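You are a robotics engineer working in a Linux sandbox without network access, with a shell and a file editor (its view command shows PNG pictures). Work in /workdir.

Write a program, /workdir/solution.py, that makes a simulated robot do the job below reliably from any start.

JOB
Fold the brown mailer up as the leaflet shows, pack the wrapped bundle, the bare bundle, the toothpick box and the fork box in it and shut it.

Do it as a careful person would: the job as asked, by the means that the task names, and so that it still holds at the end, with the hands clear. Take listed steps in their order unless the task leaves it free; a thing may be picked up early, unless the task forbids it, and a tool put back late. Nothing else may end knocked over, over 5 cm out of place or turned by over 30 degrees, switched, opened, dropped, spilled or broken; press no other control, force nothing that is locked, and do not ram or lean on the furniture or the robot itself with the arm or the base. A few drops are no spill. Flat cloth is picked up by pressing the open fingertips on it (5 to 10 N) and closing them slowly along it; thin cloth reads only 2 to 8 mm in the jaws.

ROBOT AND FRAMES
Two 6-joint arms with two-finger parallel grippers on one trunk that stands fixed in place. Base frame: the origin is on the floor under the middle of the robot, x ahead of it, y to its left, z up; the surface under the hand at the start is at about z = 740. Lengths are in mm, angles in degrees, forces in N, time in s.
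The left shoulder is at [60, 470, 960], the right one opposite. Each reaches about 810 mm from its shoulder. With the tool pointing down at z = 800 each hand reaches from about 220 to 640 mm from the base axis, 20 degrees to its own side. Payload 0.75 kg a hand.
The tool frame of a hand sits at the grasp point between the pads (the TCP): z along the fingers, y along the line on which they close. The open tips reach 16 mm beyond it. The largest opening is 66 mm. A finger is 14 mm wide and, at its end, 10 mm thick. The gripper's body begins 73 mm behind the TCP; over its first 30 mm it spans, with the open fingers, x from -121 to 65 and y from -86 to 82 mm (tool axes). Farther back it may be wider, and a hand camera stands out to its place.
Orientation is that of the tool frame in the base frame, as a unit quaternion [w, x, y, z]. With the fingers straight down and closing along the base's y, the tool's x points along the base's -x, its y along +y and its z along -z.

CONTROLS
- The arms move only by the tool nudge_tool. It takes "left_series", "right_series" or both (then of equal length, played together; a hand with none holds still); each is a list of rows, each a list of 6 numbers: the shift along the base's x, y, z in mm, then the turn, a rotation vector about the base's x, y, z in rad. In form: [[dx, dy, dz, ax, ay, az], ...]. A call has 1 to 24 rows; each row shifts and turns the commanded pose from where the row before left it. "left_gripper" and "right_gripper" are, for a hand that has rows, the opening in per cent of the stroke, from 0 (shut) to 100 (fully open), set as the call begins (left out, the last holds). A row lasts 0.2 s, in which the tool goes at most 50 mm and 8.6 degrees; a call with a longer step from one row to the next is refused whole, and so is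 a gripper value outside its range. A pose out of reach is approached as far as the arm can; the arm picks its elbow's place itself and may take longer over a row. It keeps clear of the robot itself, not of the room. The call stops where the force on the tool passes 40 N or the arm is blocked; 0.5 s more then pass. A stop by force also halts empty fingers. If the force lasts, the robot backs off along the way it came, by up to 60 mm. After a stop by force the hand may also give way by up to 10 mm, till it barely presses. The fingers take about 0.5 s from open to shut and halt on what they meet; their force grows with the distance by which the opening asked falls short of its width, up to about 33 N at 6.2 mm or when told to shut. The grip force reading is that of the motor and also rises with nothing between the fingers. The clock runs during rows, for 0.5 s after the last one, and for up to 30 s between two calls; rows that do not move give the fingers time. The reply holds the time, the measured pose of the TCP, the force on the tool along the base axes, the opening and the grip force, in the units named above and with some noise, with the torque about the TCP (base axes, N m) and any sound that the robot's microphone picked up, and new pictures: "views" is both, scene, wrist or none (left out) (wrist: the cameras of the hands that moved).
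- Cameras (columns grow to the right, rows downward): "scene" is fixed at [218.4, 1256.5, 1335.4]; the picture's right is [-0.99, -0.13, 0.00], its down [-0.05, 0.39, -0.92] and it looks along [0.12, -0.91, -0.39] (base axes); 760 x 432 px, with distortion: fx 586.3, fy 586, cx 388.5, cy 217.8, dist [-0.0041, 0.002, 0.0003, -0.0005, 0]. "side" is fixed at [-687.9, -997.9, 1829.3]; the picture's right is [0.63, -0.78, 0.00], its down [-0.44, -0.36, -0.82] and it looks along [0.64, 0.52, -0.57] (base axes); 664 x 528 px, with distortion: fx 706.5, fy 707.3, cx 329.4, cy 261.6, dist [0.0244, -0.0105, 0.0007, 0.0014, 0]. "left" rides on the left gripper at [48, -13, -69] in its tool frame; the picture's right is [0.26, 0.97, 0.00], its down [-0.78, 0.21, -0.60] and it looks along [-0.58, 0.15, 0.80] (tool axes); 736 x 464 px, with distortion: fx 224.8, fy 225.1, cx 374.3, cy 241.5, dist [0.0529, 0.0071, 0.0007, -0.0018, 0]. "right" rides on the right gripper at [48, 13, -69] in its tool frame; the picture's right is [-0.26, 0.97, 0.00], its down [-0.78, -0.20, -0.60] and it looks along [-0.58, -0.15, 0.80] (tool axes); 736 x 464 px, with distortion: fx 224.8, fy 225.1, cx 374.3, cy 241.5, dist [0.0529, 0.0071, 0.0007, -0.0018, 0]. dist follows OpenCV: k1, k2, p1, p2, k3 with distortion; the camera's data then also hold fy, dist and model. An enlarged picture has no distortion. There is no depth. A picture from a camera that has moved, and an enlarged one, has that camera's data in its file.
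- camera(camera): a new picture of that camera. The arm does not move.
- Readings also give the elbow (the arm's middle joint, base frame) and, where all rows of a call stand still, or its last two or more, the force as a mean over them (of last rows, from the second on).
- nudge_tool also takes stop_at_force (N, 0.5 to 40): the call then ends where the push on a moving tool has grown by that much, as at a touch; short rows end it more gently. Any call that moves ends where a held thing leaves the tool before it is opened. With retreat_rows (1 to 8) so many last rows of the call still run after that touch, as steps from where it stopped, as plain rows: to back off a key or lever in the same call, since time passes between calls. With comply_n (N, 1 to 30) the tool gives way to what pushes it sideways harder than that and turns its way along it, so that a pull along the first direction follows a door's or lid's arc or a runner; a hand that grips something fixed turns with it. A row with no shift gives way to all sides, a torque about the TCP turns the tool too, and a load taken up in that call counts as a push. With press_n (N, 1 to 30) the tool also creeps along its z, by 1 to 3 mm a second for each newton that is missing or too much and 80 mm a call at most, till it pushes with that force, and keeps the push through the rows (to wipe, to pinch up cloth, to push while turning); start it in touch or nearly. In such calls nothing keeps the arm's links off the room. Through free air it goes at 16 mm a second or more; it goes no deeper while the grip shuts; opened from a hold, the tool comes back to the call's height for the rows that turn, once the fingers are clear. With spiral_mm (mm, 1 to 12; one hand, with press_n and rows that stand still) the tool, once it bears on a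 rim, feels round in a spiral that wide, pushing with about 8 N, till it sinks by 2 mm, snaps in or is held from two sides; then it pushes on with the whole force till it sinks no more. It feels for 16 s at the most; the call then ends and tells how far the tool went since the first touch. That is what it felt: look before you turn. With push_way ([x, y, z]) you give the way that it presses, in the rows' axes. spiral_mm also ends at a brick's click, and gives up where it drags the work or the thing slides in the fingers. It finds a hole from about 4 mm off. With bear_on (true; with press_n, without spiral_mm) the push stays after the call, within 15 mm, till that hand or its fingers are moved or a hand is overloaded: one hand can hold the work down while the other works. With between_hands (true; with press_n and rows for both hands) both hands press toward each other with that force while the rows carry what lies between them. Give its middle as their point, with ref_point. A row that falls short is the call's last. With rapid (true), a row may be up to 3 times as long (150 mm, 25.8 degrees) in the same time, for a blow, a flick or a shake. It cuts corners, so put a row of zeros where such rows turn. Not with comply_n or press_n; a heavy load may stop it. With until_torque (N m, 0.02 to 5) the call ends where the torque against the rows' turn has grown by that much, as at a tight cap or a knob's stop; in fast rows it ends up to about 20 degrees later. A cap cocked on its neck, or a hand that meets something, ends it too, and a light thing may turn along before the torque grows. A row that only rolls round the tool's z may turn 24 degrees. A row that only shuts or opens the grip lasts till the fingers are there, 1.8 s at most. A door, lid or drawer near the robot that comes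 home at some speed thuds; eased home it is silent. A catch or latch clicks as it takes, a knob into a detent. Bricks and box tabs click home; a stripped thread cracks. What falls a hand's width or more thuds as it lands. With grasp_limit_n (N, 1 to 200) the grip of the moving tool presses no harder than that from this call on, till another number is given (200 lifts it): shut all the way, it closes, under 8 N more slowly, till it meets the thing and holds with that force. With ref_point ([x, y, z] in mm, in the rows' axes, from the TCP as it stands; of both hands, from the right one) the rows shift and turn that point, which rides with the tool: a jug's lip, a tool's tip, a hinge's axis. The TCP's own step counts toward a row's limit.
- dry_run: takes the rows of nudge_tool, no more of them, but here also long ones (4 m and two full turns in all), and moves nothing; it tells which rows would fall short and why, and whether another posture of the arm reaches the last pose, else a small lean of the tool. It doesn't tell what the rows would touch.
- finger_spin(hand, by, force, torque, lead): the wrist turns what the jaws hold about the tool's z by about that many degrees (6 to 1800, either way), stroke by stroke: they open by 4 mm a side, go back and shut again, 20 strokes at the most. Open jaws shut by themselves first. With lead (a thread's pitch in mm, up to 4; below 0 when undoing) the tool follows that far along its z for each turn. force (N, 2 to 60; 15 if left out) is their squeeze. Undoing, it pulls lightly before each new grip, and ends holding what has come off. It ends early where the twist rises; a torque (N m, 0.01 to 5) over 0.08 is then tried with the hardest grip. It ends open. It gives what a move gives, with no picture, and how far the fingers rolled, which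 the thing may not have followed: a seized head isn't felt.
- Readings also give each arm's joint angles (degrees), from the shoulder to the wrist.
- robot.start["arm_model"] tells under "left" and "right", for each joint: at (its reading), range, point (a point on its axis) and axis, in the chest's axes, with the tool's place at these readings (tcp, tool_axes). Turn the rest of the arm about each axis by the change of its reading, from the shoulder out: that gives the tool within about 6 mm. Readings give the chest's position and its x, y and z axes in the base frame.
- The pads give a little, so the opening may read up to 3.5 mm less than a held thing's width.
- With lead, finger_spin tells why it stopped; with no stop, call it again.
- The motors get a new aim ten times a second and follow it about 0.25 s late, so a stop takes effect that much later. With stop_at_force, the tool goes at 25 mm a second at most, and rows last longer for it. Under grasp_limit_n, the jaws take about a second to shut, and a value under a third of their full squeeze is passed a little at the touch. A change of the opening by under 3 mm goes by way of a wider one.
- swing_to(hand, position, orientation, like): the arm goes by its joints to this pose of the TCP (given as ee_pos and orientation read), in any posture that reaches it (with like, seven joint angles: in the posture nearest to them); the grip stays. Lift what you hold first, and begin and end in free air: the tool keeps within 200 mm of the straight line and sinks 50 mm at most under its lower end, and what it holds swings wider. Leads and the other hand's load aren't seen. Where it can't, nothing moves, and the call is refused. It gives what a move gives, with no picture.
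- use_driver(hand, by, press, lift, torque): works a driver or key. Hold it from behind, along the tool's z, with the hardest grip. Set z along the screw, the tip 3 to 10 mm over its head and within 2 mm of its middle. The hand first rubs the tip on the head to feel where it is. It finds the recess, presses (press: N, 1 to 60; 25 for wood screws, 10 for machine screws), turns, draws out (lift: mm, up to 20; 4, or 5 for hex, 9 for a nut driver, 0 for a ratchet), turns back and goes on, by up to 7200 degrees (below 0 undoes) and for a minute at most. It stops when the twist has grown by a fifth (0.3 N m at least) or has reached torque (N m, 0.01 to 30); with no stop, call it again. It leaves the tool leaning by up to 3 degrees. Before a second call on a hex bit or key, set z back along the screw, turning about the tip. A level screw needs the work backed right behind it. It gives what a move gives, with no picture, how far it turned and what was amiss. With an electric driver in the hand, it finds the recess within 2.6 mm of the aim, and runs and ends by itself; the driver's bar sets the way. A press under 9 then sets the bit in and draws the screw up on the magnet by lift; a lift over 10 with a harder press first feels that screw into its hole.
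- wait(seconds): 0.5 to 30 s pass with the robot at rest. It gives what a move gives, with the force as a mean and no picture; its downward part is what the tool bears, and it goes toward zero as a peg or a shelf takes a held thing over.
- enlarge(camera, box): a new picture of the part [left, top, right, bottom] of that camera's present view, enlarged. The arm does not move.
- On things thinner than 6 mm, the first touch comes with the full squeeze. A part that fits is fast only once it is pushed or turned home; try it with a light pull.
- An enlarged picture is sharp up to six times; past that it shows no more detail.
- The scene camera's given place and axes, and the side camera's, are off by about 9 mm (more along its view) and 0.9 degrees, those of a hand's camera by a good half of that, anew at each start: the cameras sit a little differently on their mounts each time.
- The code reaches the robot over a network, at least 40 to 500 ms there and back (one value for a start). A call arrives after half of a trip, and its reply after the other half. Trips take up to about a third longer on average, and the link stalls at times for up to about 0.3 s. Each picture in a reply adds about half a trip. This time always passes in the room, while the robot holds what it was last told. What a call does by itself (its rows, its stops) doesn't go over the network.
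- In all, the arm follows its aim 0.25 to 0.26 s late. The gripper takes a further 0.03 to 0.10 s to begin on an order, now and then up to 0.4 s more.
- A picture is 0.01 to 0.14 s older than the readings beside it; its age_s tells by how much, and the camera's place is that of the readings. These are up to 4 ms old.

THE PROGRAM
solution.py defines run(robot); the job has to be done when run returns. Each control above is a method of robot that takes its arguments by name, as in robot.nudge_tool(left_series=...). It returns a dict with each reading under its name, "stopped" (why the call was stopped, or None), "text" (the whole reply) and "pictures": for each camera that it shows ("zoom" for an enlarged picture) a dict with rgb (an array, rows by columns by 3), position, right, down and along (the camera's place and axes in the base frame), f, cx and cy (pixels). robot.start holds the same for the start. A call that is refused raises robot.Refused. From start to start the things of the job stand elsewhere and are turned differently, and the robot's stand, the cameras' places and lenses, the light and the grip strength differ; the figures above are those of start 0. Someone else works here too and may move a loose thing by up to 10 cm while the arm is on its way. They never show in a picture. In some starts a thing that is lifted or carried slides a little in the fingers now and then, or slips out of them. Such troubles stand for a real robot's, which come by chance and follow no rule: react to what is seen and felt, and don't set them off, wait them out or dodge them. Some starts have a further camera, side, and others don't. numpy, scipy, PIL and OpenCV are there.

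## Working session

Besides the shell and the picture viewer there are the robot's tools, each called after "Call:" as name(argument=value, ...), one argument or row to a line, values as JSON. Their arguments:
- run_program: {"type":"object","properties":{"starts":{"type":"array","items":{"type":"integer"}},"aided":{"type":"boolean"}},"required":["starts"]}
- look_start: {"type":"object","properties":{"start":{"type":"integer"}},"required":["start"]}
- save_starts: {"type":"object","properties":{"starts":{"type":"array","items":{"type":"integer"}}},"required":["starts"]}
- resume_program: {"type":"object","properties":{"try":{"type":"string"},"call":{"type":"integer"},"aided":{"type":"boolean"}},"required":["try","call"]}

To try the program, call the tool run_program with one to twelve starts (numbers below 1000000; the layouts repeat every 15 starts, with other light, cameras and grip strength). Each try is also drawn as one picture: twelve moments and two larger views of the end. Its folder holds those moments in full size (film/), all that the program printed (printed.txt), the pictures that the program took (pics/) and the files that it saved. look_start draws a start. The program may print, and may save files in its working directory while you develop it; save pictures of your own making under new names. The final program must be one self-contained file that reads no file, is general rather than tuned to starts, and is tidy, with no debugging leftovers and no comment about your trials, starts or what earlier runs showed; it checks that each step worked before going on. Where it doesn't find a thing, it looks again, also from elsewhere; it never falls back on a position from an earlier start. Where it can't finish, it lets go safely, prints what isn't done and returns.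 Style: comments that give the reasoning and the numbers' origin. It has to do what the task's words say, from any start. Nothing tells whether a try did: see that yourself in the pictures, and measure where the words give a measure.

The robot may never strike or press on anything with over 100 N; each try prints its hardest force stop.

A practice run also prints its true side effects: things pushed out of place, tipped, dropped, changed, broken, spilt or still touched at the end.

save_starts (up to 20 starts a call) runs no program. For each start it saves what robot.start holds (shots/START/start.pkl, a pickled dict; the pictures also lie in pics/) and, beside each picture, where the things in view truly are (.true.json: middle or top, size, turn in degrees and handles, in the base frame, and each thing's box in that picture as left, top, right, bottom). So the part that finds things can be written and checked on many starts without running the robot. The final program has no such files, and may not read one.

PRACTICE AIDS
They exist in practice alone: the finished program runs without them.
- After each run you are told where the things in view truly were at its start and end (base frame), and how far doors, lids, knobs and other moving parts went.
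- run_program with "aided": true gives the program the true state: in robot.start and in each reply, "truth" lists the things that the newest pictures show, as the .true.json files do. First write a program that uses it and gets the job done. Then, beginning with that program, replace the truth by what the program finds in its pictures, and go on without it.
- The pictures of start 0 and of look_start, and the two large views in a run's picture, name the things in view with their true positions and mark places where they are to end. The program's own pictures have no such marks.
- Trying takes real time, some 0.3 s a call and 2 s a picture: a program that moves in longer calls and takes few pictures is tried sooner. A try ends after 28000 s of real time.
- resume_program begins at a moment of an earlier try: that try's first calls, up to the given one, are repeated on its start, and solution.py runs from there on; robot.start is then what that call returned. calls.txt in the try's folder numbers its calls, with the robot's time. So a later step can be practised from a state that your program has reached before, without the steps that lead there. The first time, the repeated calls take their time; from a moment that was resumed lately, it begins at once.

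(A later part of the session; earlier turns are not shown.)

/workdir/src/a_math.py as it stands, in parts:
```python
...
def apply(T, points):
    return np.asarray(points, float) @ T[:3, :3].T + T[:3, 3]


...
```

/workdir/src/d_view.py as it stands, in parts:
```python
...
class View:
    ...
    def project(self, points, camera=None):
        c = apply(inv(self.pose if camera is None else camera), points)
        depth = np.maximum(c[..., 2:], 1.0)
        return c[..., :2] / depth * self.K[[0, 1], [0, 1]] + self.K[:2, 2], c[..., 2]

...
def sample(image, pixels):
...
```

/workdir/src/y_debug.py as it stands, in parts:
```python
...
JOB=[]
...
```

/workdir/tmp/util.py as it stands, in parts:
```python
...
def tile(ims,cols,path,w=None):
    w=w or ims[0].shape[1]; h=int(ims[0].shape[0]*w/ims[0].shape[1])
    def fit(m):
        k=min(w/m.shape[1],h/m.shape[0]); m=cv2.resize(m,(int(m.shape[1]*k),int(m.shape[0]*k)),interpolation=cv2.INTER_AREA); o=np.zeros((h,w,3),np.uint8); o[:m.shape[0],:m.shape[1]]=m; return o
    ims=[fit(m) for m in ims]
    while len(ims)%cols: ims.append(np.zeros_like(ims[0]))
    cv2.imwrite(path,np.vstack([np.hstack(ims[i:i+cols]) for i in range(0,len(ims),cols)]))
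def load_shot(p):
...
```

```bash
cd /workdir; grep -v '^CK' runs/077_start201/log.txt | cut -c1-190
```

```text
survey 12 [1.9 1.2 1.6 2.0 1.4 1.9 1.8 1.3 2.7 1.3 2.2 2.0] [374.2 -13.5] 11.74 [-0.4 0.6 -0.3 -1.1 0.3 2.2] [0.1 0.4 -0.4 -0.3 -0.9 -2.9] [-0.7 3.1 -8.7 -0.4 -0.6 0.3]
bias [4.2 1.7] 0.43
STEP line up the mailer t=27
LOOK #28 0.003 [385.9 -2.9] -0.5 err [0.4 0.2] -0.2 | | 381,-5,742/-1/0
STEP fold the front and back walls t=47
lift -0.94 -0.36 0.64 front=5 back=14 lid=1 | 388,-7,757/0/15
LOOK #48 0.002 [389.8 -2.8] 0.5 back=34/33 rock=34/-99 | front=1 back=33 | 395,-7,772/0/33
pinch 2.70 front=25 back=28 | 392,-7,769/0/29
LOOK #63 0.044 [361.7 1.4] 4.5 err [-0.4 4.8] 0.0 front=81/77 back=28/31 | front=77 back=31 Louter=1 | 358,-5,744/4/2
pinch 1.70 lid=0 | 359,-5,745/4/3
back=85 lid=7 tuck=-5 | 364,-2,741/3/0
LOOK #89 0.005 [377.2 -0.6] 5.4 err [0.9 0.9] -0.2 front=75/77 back=78/78 rock=0/-99 | back=78 lid=0 tuck=-1 | 372,-3,741/5/0
STEP fold the left ears t=302
left front front=80 Lfront_ear=130 | 373,-3,741/5/0
left back front=73 back=82 Lfront_ear=78 Lback_ear=134
LOOK #114 0.005 [377.5 -1.6] 5.4 err [1.2 1.2] -0.2 Lfront_ear=78/78 Lback_ear=81/80 | back=74 Lback_ear=80 | 372,-5,741/5/0
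STEP fold the right ears t=382
right front Rfront_ear=132 front=79 | 372,-4,741/5/0
right back Rfront_ear=78 Rback_ear=136 front=74 back=81 | 372,-3,741/5/0
LOOK #139 0.013 [376.5 0.8] 5.4 err [1.5 0.9] -0.4 Rfront_ear=79/78 Rback_ear=79/82 | Rback_ear=82 back=74 | 371,-2,741/5/0
STEP lock the right side t=465
lift -0.07 -3.58 6.05 Router=6 Rtop=14 Rinner=21 | 372,-1,741/6/0
lift -1.54 -3.63 6.09 Router=10 Rtop=12 Rinner=17
lift -1.48 -3.21 6.30 
lift -1.79 -3.31 6.62 | 373,0,741/6/0
HALT an edge keeps slipping off the fingers
LOOK #187 0.008 [378.0 2.1] 6.3 err [1.0 0.9] -0.4 Rfront_ear=79/78 Rback_ear=79/81 Router=-0/0 Rtop=4/2 Rinner=4/7 | Router=0 Rtop=2 Rinner=7 | 373,-1,741/6/0
STEP lock the right side t=587
lift -0.96 -3.71 6.97 Router=10 Rtop=12 Rinner=18 | 373,1,741/7/0
lift -1.56 -2.89 6.57 Rinner=17 | 374,1,741/7/0
lift -1.68 -2.10 6.27 Rtop=11 | 374,2,741/7/0
lift -1.35 -2.26 5.26 Rtop=9 Rinner=15 | 374,3,741/7/0
45 Router=31 Rtop=11 Rinner=16 | 375,3,741/8/0
up Router=77 Rtop=10 Rfront_ear=85 Rback_ear=85 Rinner=15
over Router=88 Rtop=64 Rfront_ear=95 Rback_ear=95 Rinner=29
down Rtop=48 Rfront_ear=89 Rback_ear=89 Rinner=87
38 [-31.9 -130.5 64.3] [-3 6 18] Rtop=40 Rinner=103 front=75 back=74
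12 [-30.8 -128.0 60.4] [-11 11 23] Router=89 Rtop=64 Rinner=105 front=81 back=81
  SOUND #247 heard: click, click
-6 [-29.5 -124.6 57.3] [-8 12 23] Rtop=81 Rfront_ear=89 Rback_ear=89 Rinner=99 front=83 back=83 | 375,2,741/8/0
LOOK #258 0.009 [380.0 3.5] 8.0 err [-0.3 0.8] -0.5 front=71/83 Rfront_ear=89/89 Rback_ear=89/89 Router=89/90 Rtop=81/80 Rinner=97/99 | Rtop=80 | 376,1,741/8/0
STEP lock the left side t=779
lift -1.15 -0.98 3.32 Louter=3 Ltop=17 Linner=15 | 376,-1,741/8/0
45 Louter=34 Ltop=13 Linner=10
up Louter=79 Ltop=12 Lfront_ear=87 Linner=9
over Louter=85 Ltop=83 Lfront_ear=89 Linner=13 Lback_ear=89
down Louter=87 Ltop=77 Linner=68
38 [-26.9 133.9 64.9] [-3 0 18] Louter=88 Ltop=89 Linner=57
12 [-28.7 127.5 58.8] [-3 -14 20] Ltop=81 Lfront_ear=89 Linner=87 Lback_ear=89 | 375,-1,741/7/0
  SOUND #292 heard: click, click
LOOK #303 0.014 [381.4 2.2] 6.9 err [2.7 0.4] -0.5 front=70/84 Lfront_ear=88/89 Lback_ear=90/90 Louter=90/90 Ltop=83/88 Linner=97/91 | front=84 back=84 Louter=90 Ltop=88 Linner=91 | 375,0,74
STEP wrapped bundle t=918
seek wrapped bundle left 0.87 off [3 5 0] 0 t0
 look 0 0.89 off [3 3 0] 0 t0
 look 1 0.80 off [0 3 0] 0 t0
 in jaws 0.04 [0.5 0.0 15.0] -0.36 off [ 4  3 -4] 1 t12
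 placed 0.67 [35.8 -4.5 13.0] off [7 0 0] 2 t0
STEP bare bundle t=956
seek bare bundle right 0.70 off [6 0 0] 0 t0
 look 0 0.74 off [5 1 0] 1 t0
 look 1 0.74 off [3 2 0] -0 t0
 in jaws 0.82 [-5.2 -0.6 17.5] -1.81 off [ 4  7 -6] -0 t12
 placed 0.69 [-2.8 -3.7 13.0] off [6 4 0] 0 t0
STEP toothpick box t=988
seek toothpick box left 0.91 off [3 4 0] 0 t0
 look 0 0.89 off [2 3 0] -0 t0
 look 1 0.89 off [1 3 0] 0 t0
 in jaws 0.92 [2.5 0.1 13.8] -2.24 off [ 4  1 -3] -1 t12
 placed 0.76 [12.7 58.7 33.0] off [4 1 0] 0 t0
STEP fork box t=1021
seek fork box right 0.90 off [ 6 -1  0] 0 t0
 look 0 0.95 off [5 0 0] -0 t0
 look 1 0.91 off [5 0 0] 0 t0
 in jaws 0.98 [-0.5 0.1 13.0] 0.56 off [ 3  2 -1] 1 t12
 placed 0.94 [11.7 -46.3 33.0] off [4 3 0] 0 t0
LOOK #383 0.015 [382.4 2.1] 7.0 err [3.5 0.6] -0.5 front=70/84 Ltop=83/88 Linner=97/91 | | 375,-1,741/7/0
STEP line up the mailer t=1059
LOOK #392 0.011 [360.7 34.7] 4.1 err [3.0 0.9] -0.5 front=73/84 Ltop=83/88 Linner=97/91 | | 354,32,741/4/0
STEP right wing t=1077
right wing 130.00 back=85 Rwing=127 lid=-3 | 353,34,741/4/0
LOOK #412 0.010 [359.3 36.9] 4.1 err [2.5 0.0] -0.5 front=73/84 back=86/85 Ltop=83/88 Linner=97/92 Rwing=84/76 | Rwing=76 lid=-0 | 353,35,741/4/0
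LOOK #417 0.014 [358.5 37.5] 4.2 err [1.7 1.0] -0.3 Ltop=83/88 Linner=97/92 Rwing=77/76 | 
STEP left wing t=1167
left wing 130.00 back=89 Ltop=87 Linner=92 Lwing=146 lid=-3 | 354,36,741/4/0
LOOK #439 0.003 [359.5 37.7] 4.0 err [2.0 -0.0] -0.4 back=91/89 Lwing=86/87 Ltop=83/87 Linner=97/92 | Rtop=79 Rinner=100 Lwing=87 lid=-1
LOOK #444 0.018 [358.9 38.9] 4.0 err [1.6 1.2] -0.4 Lwing=89/87 Ltop=83/87 Linner=97/92 | 
STEP right wing t=1258
right wing 149.05 back=85 Rwing=148 lid=-4 | 353,37,741/4/0
LOOK #463 0.002 [359.1 39.6] 4.2 err [2.7 -0.2] -0.2 back=87/85 Ltop=83/87 Linner=97/92 Rwing=83/88 | Rwing=88 lid=-0 | 353,38,741/4/0
LOOK #468 0.013 [358.2 40.7] 4.1 err [1.9 1.2] -0.2 Ltop=83/87 Linner=97/92 Rwing=89/88 | 
STEP shut the lid t=1332
pinch 1.70 tuck=-0 | 353,38,742/4/0
LOOK #490 0.005 [359.5 41.6] 3.7 err [0.9 -0.1] -0.0 lid=30/32 tuck=45/45 Ltop=83/87 Linner=97/92 | back=89 lid=32 tuck=45 | 355,40,741/3/0
[125.7 183.6 18.0 2.0] err [-9.2 -2.5 -7.2] lid=43 tuck=50 | 355,39,741/3/0
[131.1 202.4 16.0 2.0] err [-7.0 -1.8 -5.9] lid=49 tuck=56 | 358,40,741/4/0
[136.6 221.2 14.0 2.0] err [-3.1 -1.6 0.2] lid=50 tuck=68
[142.0 240.0 12.0 2.0] err [-2.2 -1.2 0.3] lid=55 tuck=82 | 360,41,741/4/0
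[146 256 3 4] err [0.1 -1.0 -0.3] lid=58 tuck=98
[151 261 8 6] err [0.7 -1.2 -0.9] lid=62 tuck=99
[157 267 14 6] err [1.0 -0.7 -1.4] lid=69 | 360,41,741/3/0
[163 273 20 6] err [1.8 0.3 -0.9] lid=74 tuck=101 | 362,42,741/3/0
LOOK #501 0.000 [366.9 41.8] 2.9 err [1.5 -1.4] -0.2 lid=72/74 tuck=110/101 Ltop=83/87 Linner=97/92 | 
eased lid=72 tuck=95 | 362,42,741/2/0
err [0.7 1.2 -1.9] Rwing=89 lid=94 tuck=85
LOOK #511 0.000 [367.1 43.5] 2.1 err [2.0 0.8] -0.2 lid=88/94 tuck=88/85 Ltop=83/87 Linner=97/92 | Lwing=89 | 361,41,741/2/0
END true [30 -5 13] yaw -179 tilt 0 true [-8 -7 13] yaw 1 tilt 0 true [ 9 57 33] yaw -89 tilt 0 true [  8 -49  33] yaw 91 tilt 0 real 1653
```

```bash
cd /workdir
python3 - <<'E'
exec(open('/workdir/tmp/util.py').read())
d=load_shot('/workdir/runs/077_start205/shot_028.pkl'); F=d['tframe']; ims=[]
for v,s in zip(d['V'][:2],(1,-1)):
    g=np.stack(np.meshgrid(np.arange(-90,90,0.25),s*np.arange(170,280,0.25),[2.0]),-1)[:,:,0]
    im=np.ascontiguousarray(sample(v.rgb,v.project(apply(F,g))[0])[...,::-1])
    cv2.line(im,(0,340),(720,340),(0,255,0),1)
    for x in (-38.5,-29,25,34.5): cv2.line(im,(int((x+90)*4),350),(int((x+90)*4),380),(0,0,255),1)
    ims.append(im)
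tile(ims,2,'/workdir/tmp/p.png',600)
E
```

```text
(no output)
```

View /workdir/tmp/p.png

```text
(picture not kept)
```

```bash
cd /workdir; grep -v '^CK' runs/077_start207/log.txt | awk '/STEP lock the right/{n++} n>=1' | grep -v -E '^(lift|seek| look|HALT)' | cut -c1-170 | tail -62
```

```text
LOOK #275 0.032 [364.3 33.4] 5.6 err [-1.2 1.3] -0.3 front=72/83 Rfront_ear=88/89 Rback_ear=89/89 Router=89/90 Rtop=80/79 Rinner=98/100 | Rtop=79 | 367,34,741/6/0
STEP lock the left side t=892
45 Louter=35 Ltop=10 Linner=12
up Louter=80 Lfront_ear=88
over Louter=87 Ltop=81 Lfront_ear=89 Linner=15 Lback_ear=89
down Ltop=87 Linner=57
38 [-27.6 131.3 64.3] [-4 -1 18] Ltop=89 Linner=55
12 [-29.2 126.2 60.0] [-2 -12 23] Louter=89 Ltop=82 Linner=86 | 366,32,741/5/0
  SOUND #312 heard: click, click
-6 [-28.4 123.4 56.5] [-6 -11 23] Louter=90 Ltop=88 Linner=93 | 366,33,741/5/0
LOOK #322 0.031 [368.6 34.9] 5.1 err [1.3 -0.7] 0.3 front=72/84 Lfront_ear=89/89 Lback_ear=89/90 Louter=90/90 Ltop=80/88 Linner=97/91 | Linner=91 front=84 back=85 | 369,3
STEP wrapped bundle t=1055
 in jaws 0.60 [0.6 0.0 11.1] -0.64 off [-2  0 -2] -0 t12
 placed 0.63 [33.0 -0.1 13.0] off [ 0 -3  0] 0 t0
STEP bare bundle t=1107
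 in jaws 0.85 [-6.3 -1.1 17.9] -1.91 off [ 0  2 -5] 1 t12
 placed 0.65 [-0.9 -2.7 13.0] off [ 0 -1  0] -0 t0
STEP toothpick box t=1145
 in jaws 0.91 [2.1 0.2 12.5] 1.60 off [-2 -1 -2] -0 t12
 placed 0.78 [12.6 58.9 33.0] off [-1 -3  0] 1 t0
STEP fork box t=1181
 in jaws 0.99 [-1.5 -0.3 14.5] 0.47 off [-1 -1 -3] 0 t12
 placed 0.96 [14.7 -44.0 33.0] off [1 0 0] -1 t0
LOOK #401 0.019 [370.0 34.2] 5.1 err [1.9 -1.1] 0.3 front=72/84 Ltop=80/88 Linner=97/91 | 
STEP line up the mailer t=1224
LOOK #410 0.020 [361.2 33.2] 4.4 err [2.5 -0.6] 0.3 front=73/84 Ltop=80/88 Linner=98/91 | | 360,35,741/4/0
STEP right wing t=1245
right wing 130.00 back=88 Rtop=78 Rinner=101 Rfront_ear=90 Rwing=141 lid=-4 | 361,34,741/4/0
LOOK #430 0.026 [361.1 32.5] 4.5 err [1.5 -0.2] 0.3 front=73/84 back=88/88 Ltop=80/88 Linner=98/92 Rwing=86/84 | Rwing=84 lid=-1
LOOK #435 0.052 [359.0 32.3] 4.3 err [-0.5 -0.1] 0.1 front=73/84 Ltop=80/88 Linner=98/92 Rwing=83/84 | 
STEP left wing t=1342
left wing 130.00 back=90 Lwing=144 lid=-4 | 360,33,741/4/0
LOOK #457 0.021 [360.3 31.1] 4.6 err [1.6 -0.6] 0.4 front=72/84 back=91/90 Lwing=84/86 Ltop=80/88 Linner=98/92 | Lwing=86 lid=-1
LOOK #462 0.048 [358.8 31.0] 4.4 err [0.0 -0.5] 0.3 front=73/84 Lwing=86/86 Ltop=80/88 Linner=98/92 | 
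STEP shut the lid t=1444
pinch 2.10 | 360,33,742/4/0
LOOK #484 0.001 [361.6 32.0] 3.4 err [2.2 -1.7] 0.4 lid=31/32 tuck=42/42 Ltop=80/87 Linner=98/92 | back=91 Rwing=85 lid=32 tuck=42 | 361,35,741/3/0
[127.9 184.2 18.0 2.0] err [-11.4 -1.7 0.4] Rwing=87 lid=40 tuck=45
[132.6 202.8 16.0 2.0] err [-8.7 -1.6 -2.2] lid=46 tuck=56 | 364,36,741/4/0
[137.3 221.4 14.0 2.0] err [-8.3 -2.0 1.5] lid=49 tuck=65 | 364,36,742/4/0
[142.0 240.0 12.0 2.0] err [-6.8 -2.1 2.0] Rwing=88 lid=52 tuck=82 | 364,35,742/5/0
[146 256 3 4] err [-5.7 -1.7 2.1] lid=54 tuck=96
[151 261 8 6] err [-3.0 -1.5 0.2] lid=60 tuck=103 | 365,36,741/4/0
[157 267 14 6] err [-2.1 -0.3 -0.1] lid=66 | 366,37,742/4/0
[163 273 20 6] err [-0.7 1.0 -0.4] lid=72 tuck=106 | 368,37,742/3/0
LOOK #495 0.000 [368.3 33.8] 3.3 err [1.8 -2.1] 0.4 lid=71/72 tuck=110/106 Ltop=80/87 Linner=98/92 Rwing=83/88 | 
  #496 t=1559.9 L [-34.9 -98.0 84.7] err [-0.4 1.4 4.0] F [-11 19 -2] op 42.3 R [61.1 -105.0 2.7] err [0.9 -1.0 -3.8] F [-5 -4 0] STOPPED stopped in row 22 (left hand): t
LOOK #505 0.000 [367.8 35.9] 2.7 err [2.2 -0.4] 0.3 lid=67/67 tuck=101/98 Ltop=80/87 Linner=98/92 Rwing=83/88 | Lwing=88
STEP shut the lid t=1585
[158.7 254.6 18.0 2.0] err [3.5 1.8 1.2] | 371,39,741/4/0
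[158.7 249.7 16.0 2.0] err [3.8 2.7 -1.9] lid=68 | 372,39,741/3/0
[158.7 244.9 14.0 2.0] err [4.4 2.7 -2.5] 
[158.7 240.0 12.0 2.0] err [4.9 2.8 -2.4] 
[146 256 3 4] err [-2.7 2.2 -3.5] lid=60 tuck=106 | 371,38,743/4/2
[151 261 8 6] err [-2.1 2.1 -8.2] lid=67 tuck=110 | 371,38,742/4/1
[157 267 14 6] err [-0.8 2.5 -8.1] lid=72 | 372,39,742/4/1
[163 273 20 6] err [0.3 3.2 -8.1] lid=78 tuck=111 | 373,39,742/3/0
LOOK #521 0.000 [372.8 36.5] 3.5 err [1.4 -1.1] 0.5 lid=78/78 tuck=110/111 Ltop=80/87 Linner=98/92 Rwing=83/89 | 
eased lid=68 tuck=102 | 371,38,741/4/0
err [1.2 1.9 0.3] front=84 Rwing=89 lid=91 tuck=88 | 369,38,741/3/0
LOOK #531 0.000 [369.5 35.9] 3.5 err [1.8 0.2] 0.3 lid=86/92 tuck=88/88 Ltop=80/87 Linner=98/92 Rwing=83/89 | Linner=92 | 369,37,741/3/0
END true [33  2 13] yaw -176 tilt 0 true [-2 -3 13] yaw 4 tilt 0 true [14 60 33] yaw -85 tilt 0 true [ 14 -45  33] yaw 95 tilt 0 real 1839
```

View /workdir/runs/077_start201/film.png

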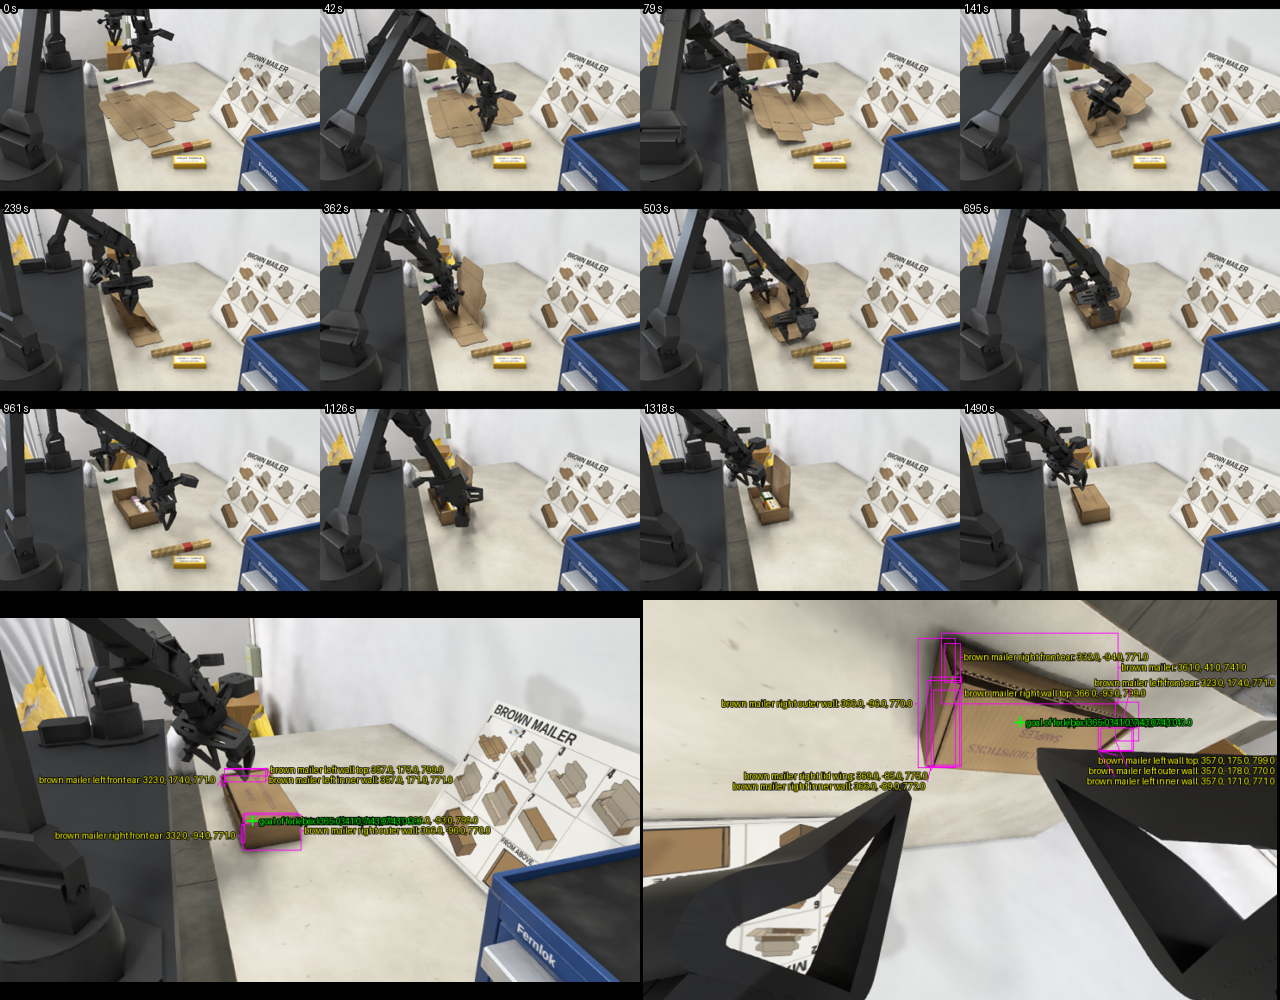

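```bash
cd /workdir; grep -n '^496\|^#496\| 496 ' runs/077_start207/calls.txt | cut -c1-300 | head -3; grep '#496' runs/077_start207/log.txt | cut -c150-420; ls runs/077_start201 | tr '\n' ' '; du -sh runs; df -h /workdir | tail -1
```

```text
496:496 1559.9 s nudge_tool
row 22 (left hand): the held thing left the tool; the commanded pose is now the measured one lid=68 tuck=98 | 367,38,741/2/0
calls.txt ck_019.pkl ck_028.pkl ck_089.pkl ck_114.pkl ck_139.pkl ck_187.pkl ck_258.pkl ck_303.pkl ck_383.pkl ck_392.pkl ck_418.pkl ck_445.pkl ck_469.pkl ck_490.pkl ck_511.pkl film film.png log.txt pics printed.txt shot_028.pkl shot_048.pkl shot_063.pkl shot_089.pkl shot_114.pkl shot_139.pkl shot_187.pkl shot_258.pkl shot_303.pkl shot_383.pkl shot_392.pkl shot_412.pkl shot_417.pkl shot_439.pkl shot_444.pkl shot_463.pkl shot_468.pkl shot_490.pkl shot_501.pkl shot_511.pkl solution.py 1.2G	runs
/dev/vda        252G  2.7G   79G   4% /
```

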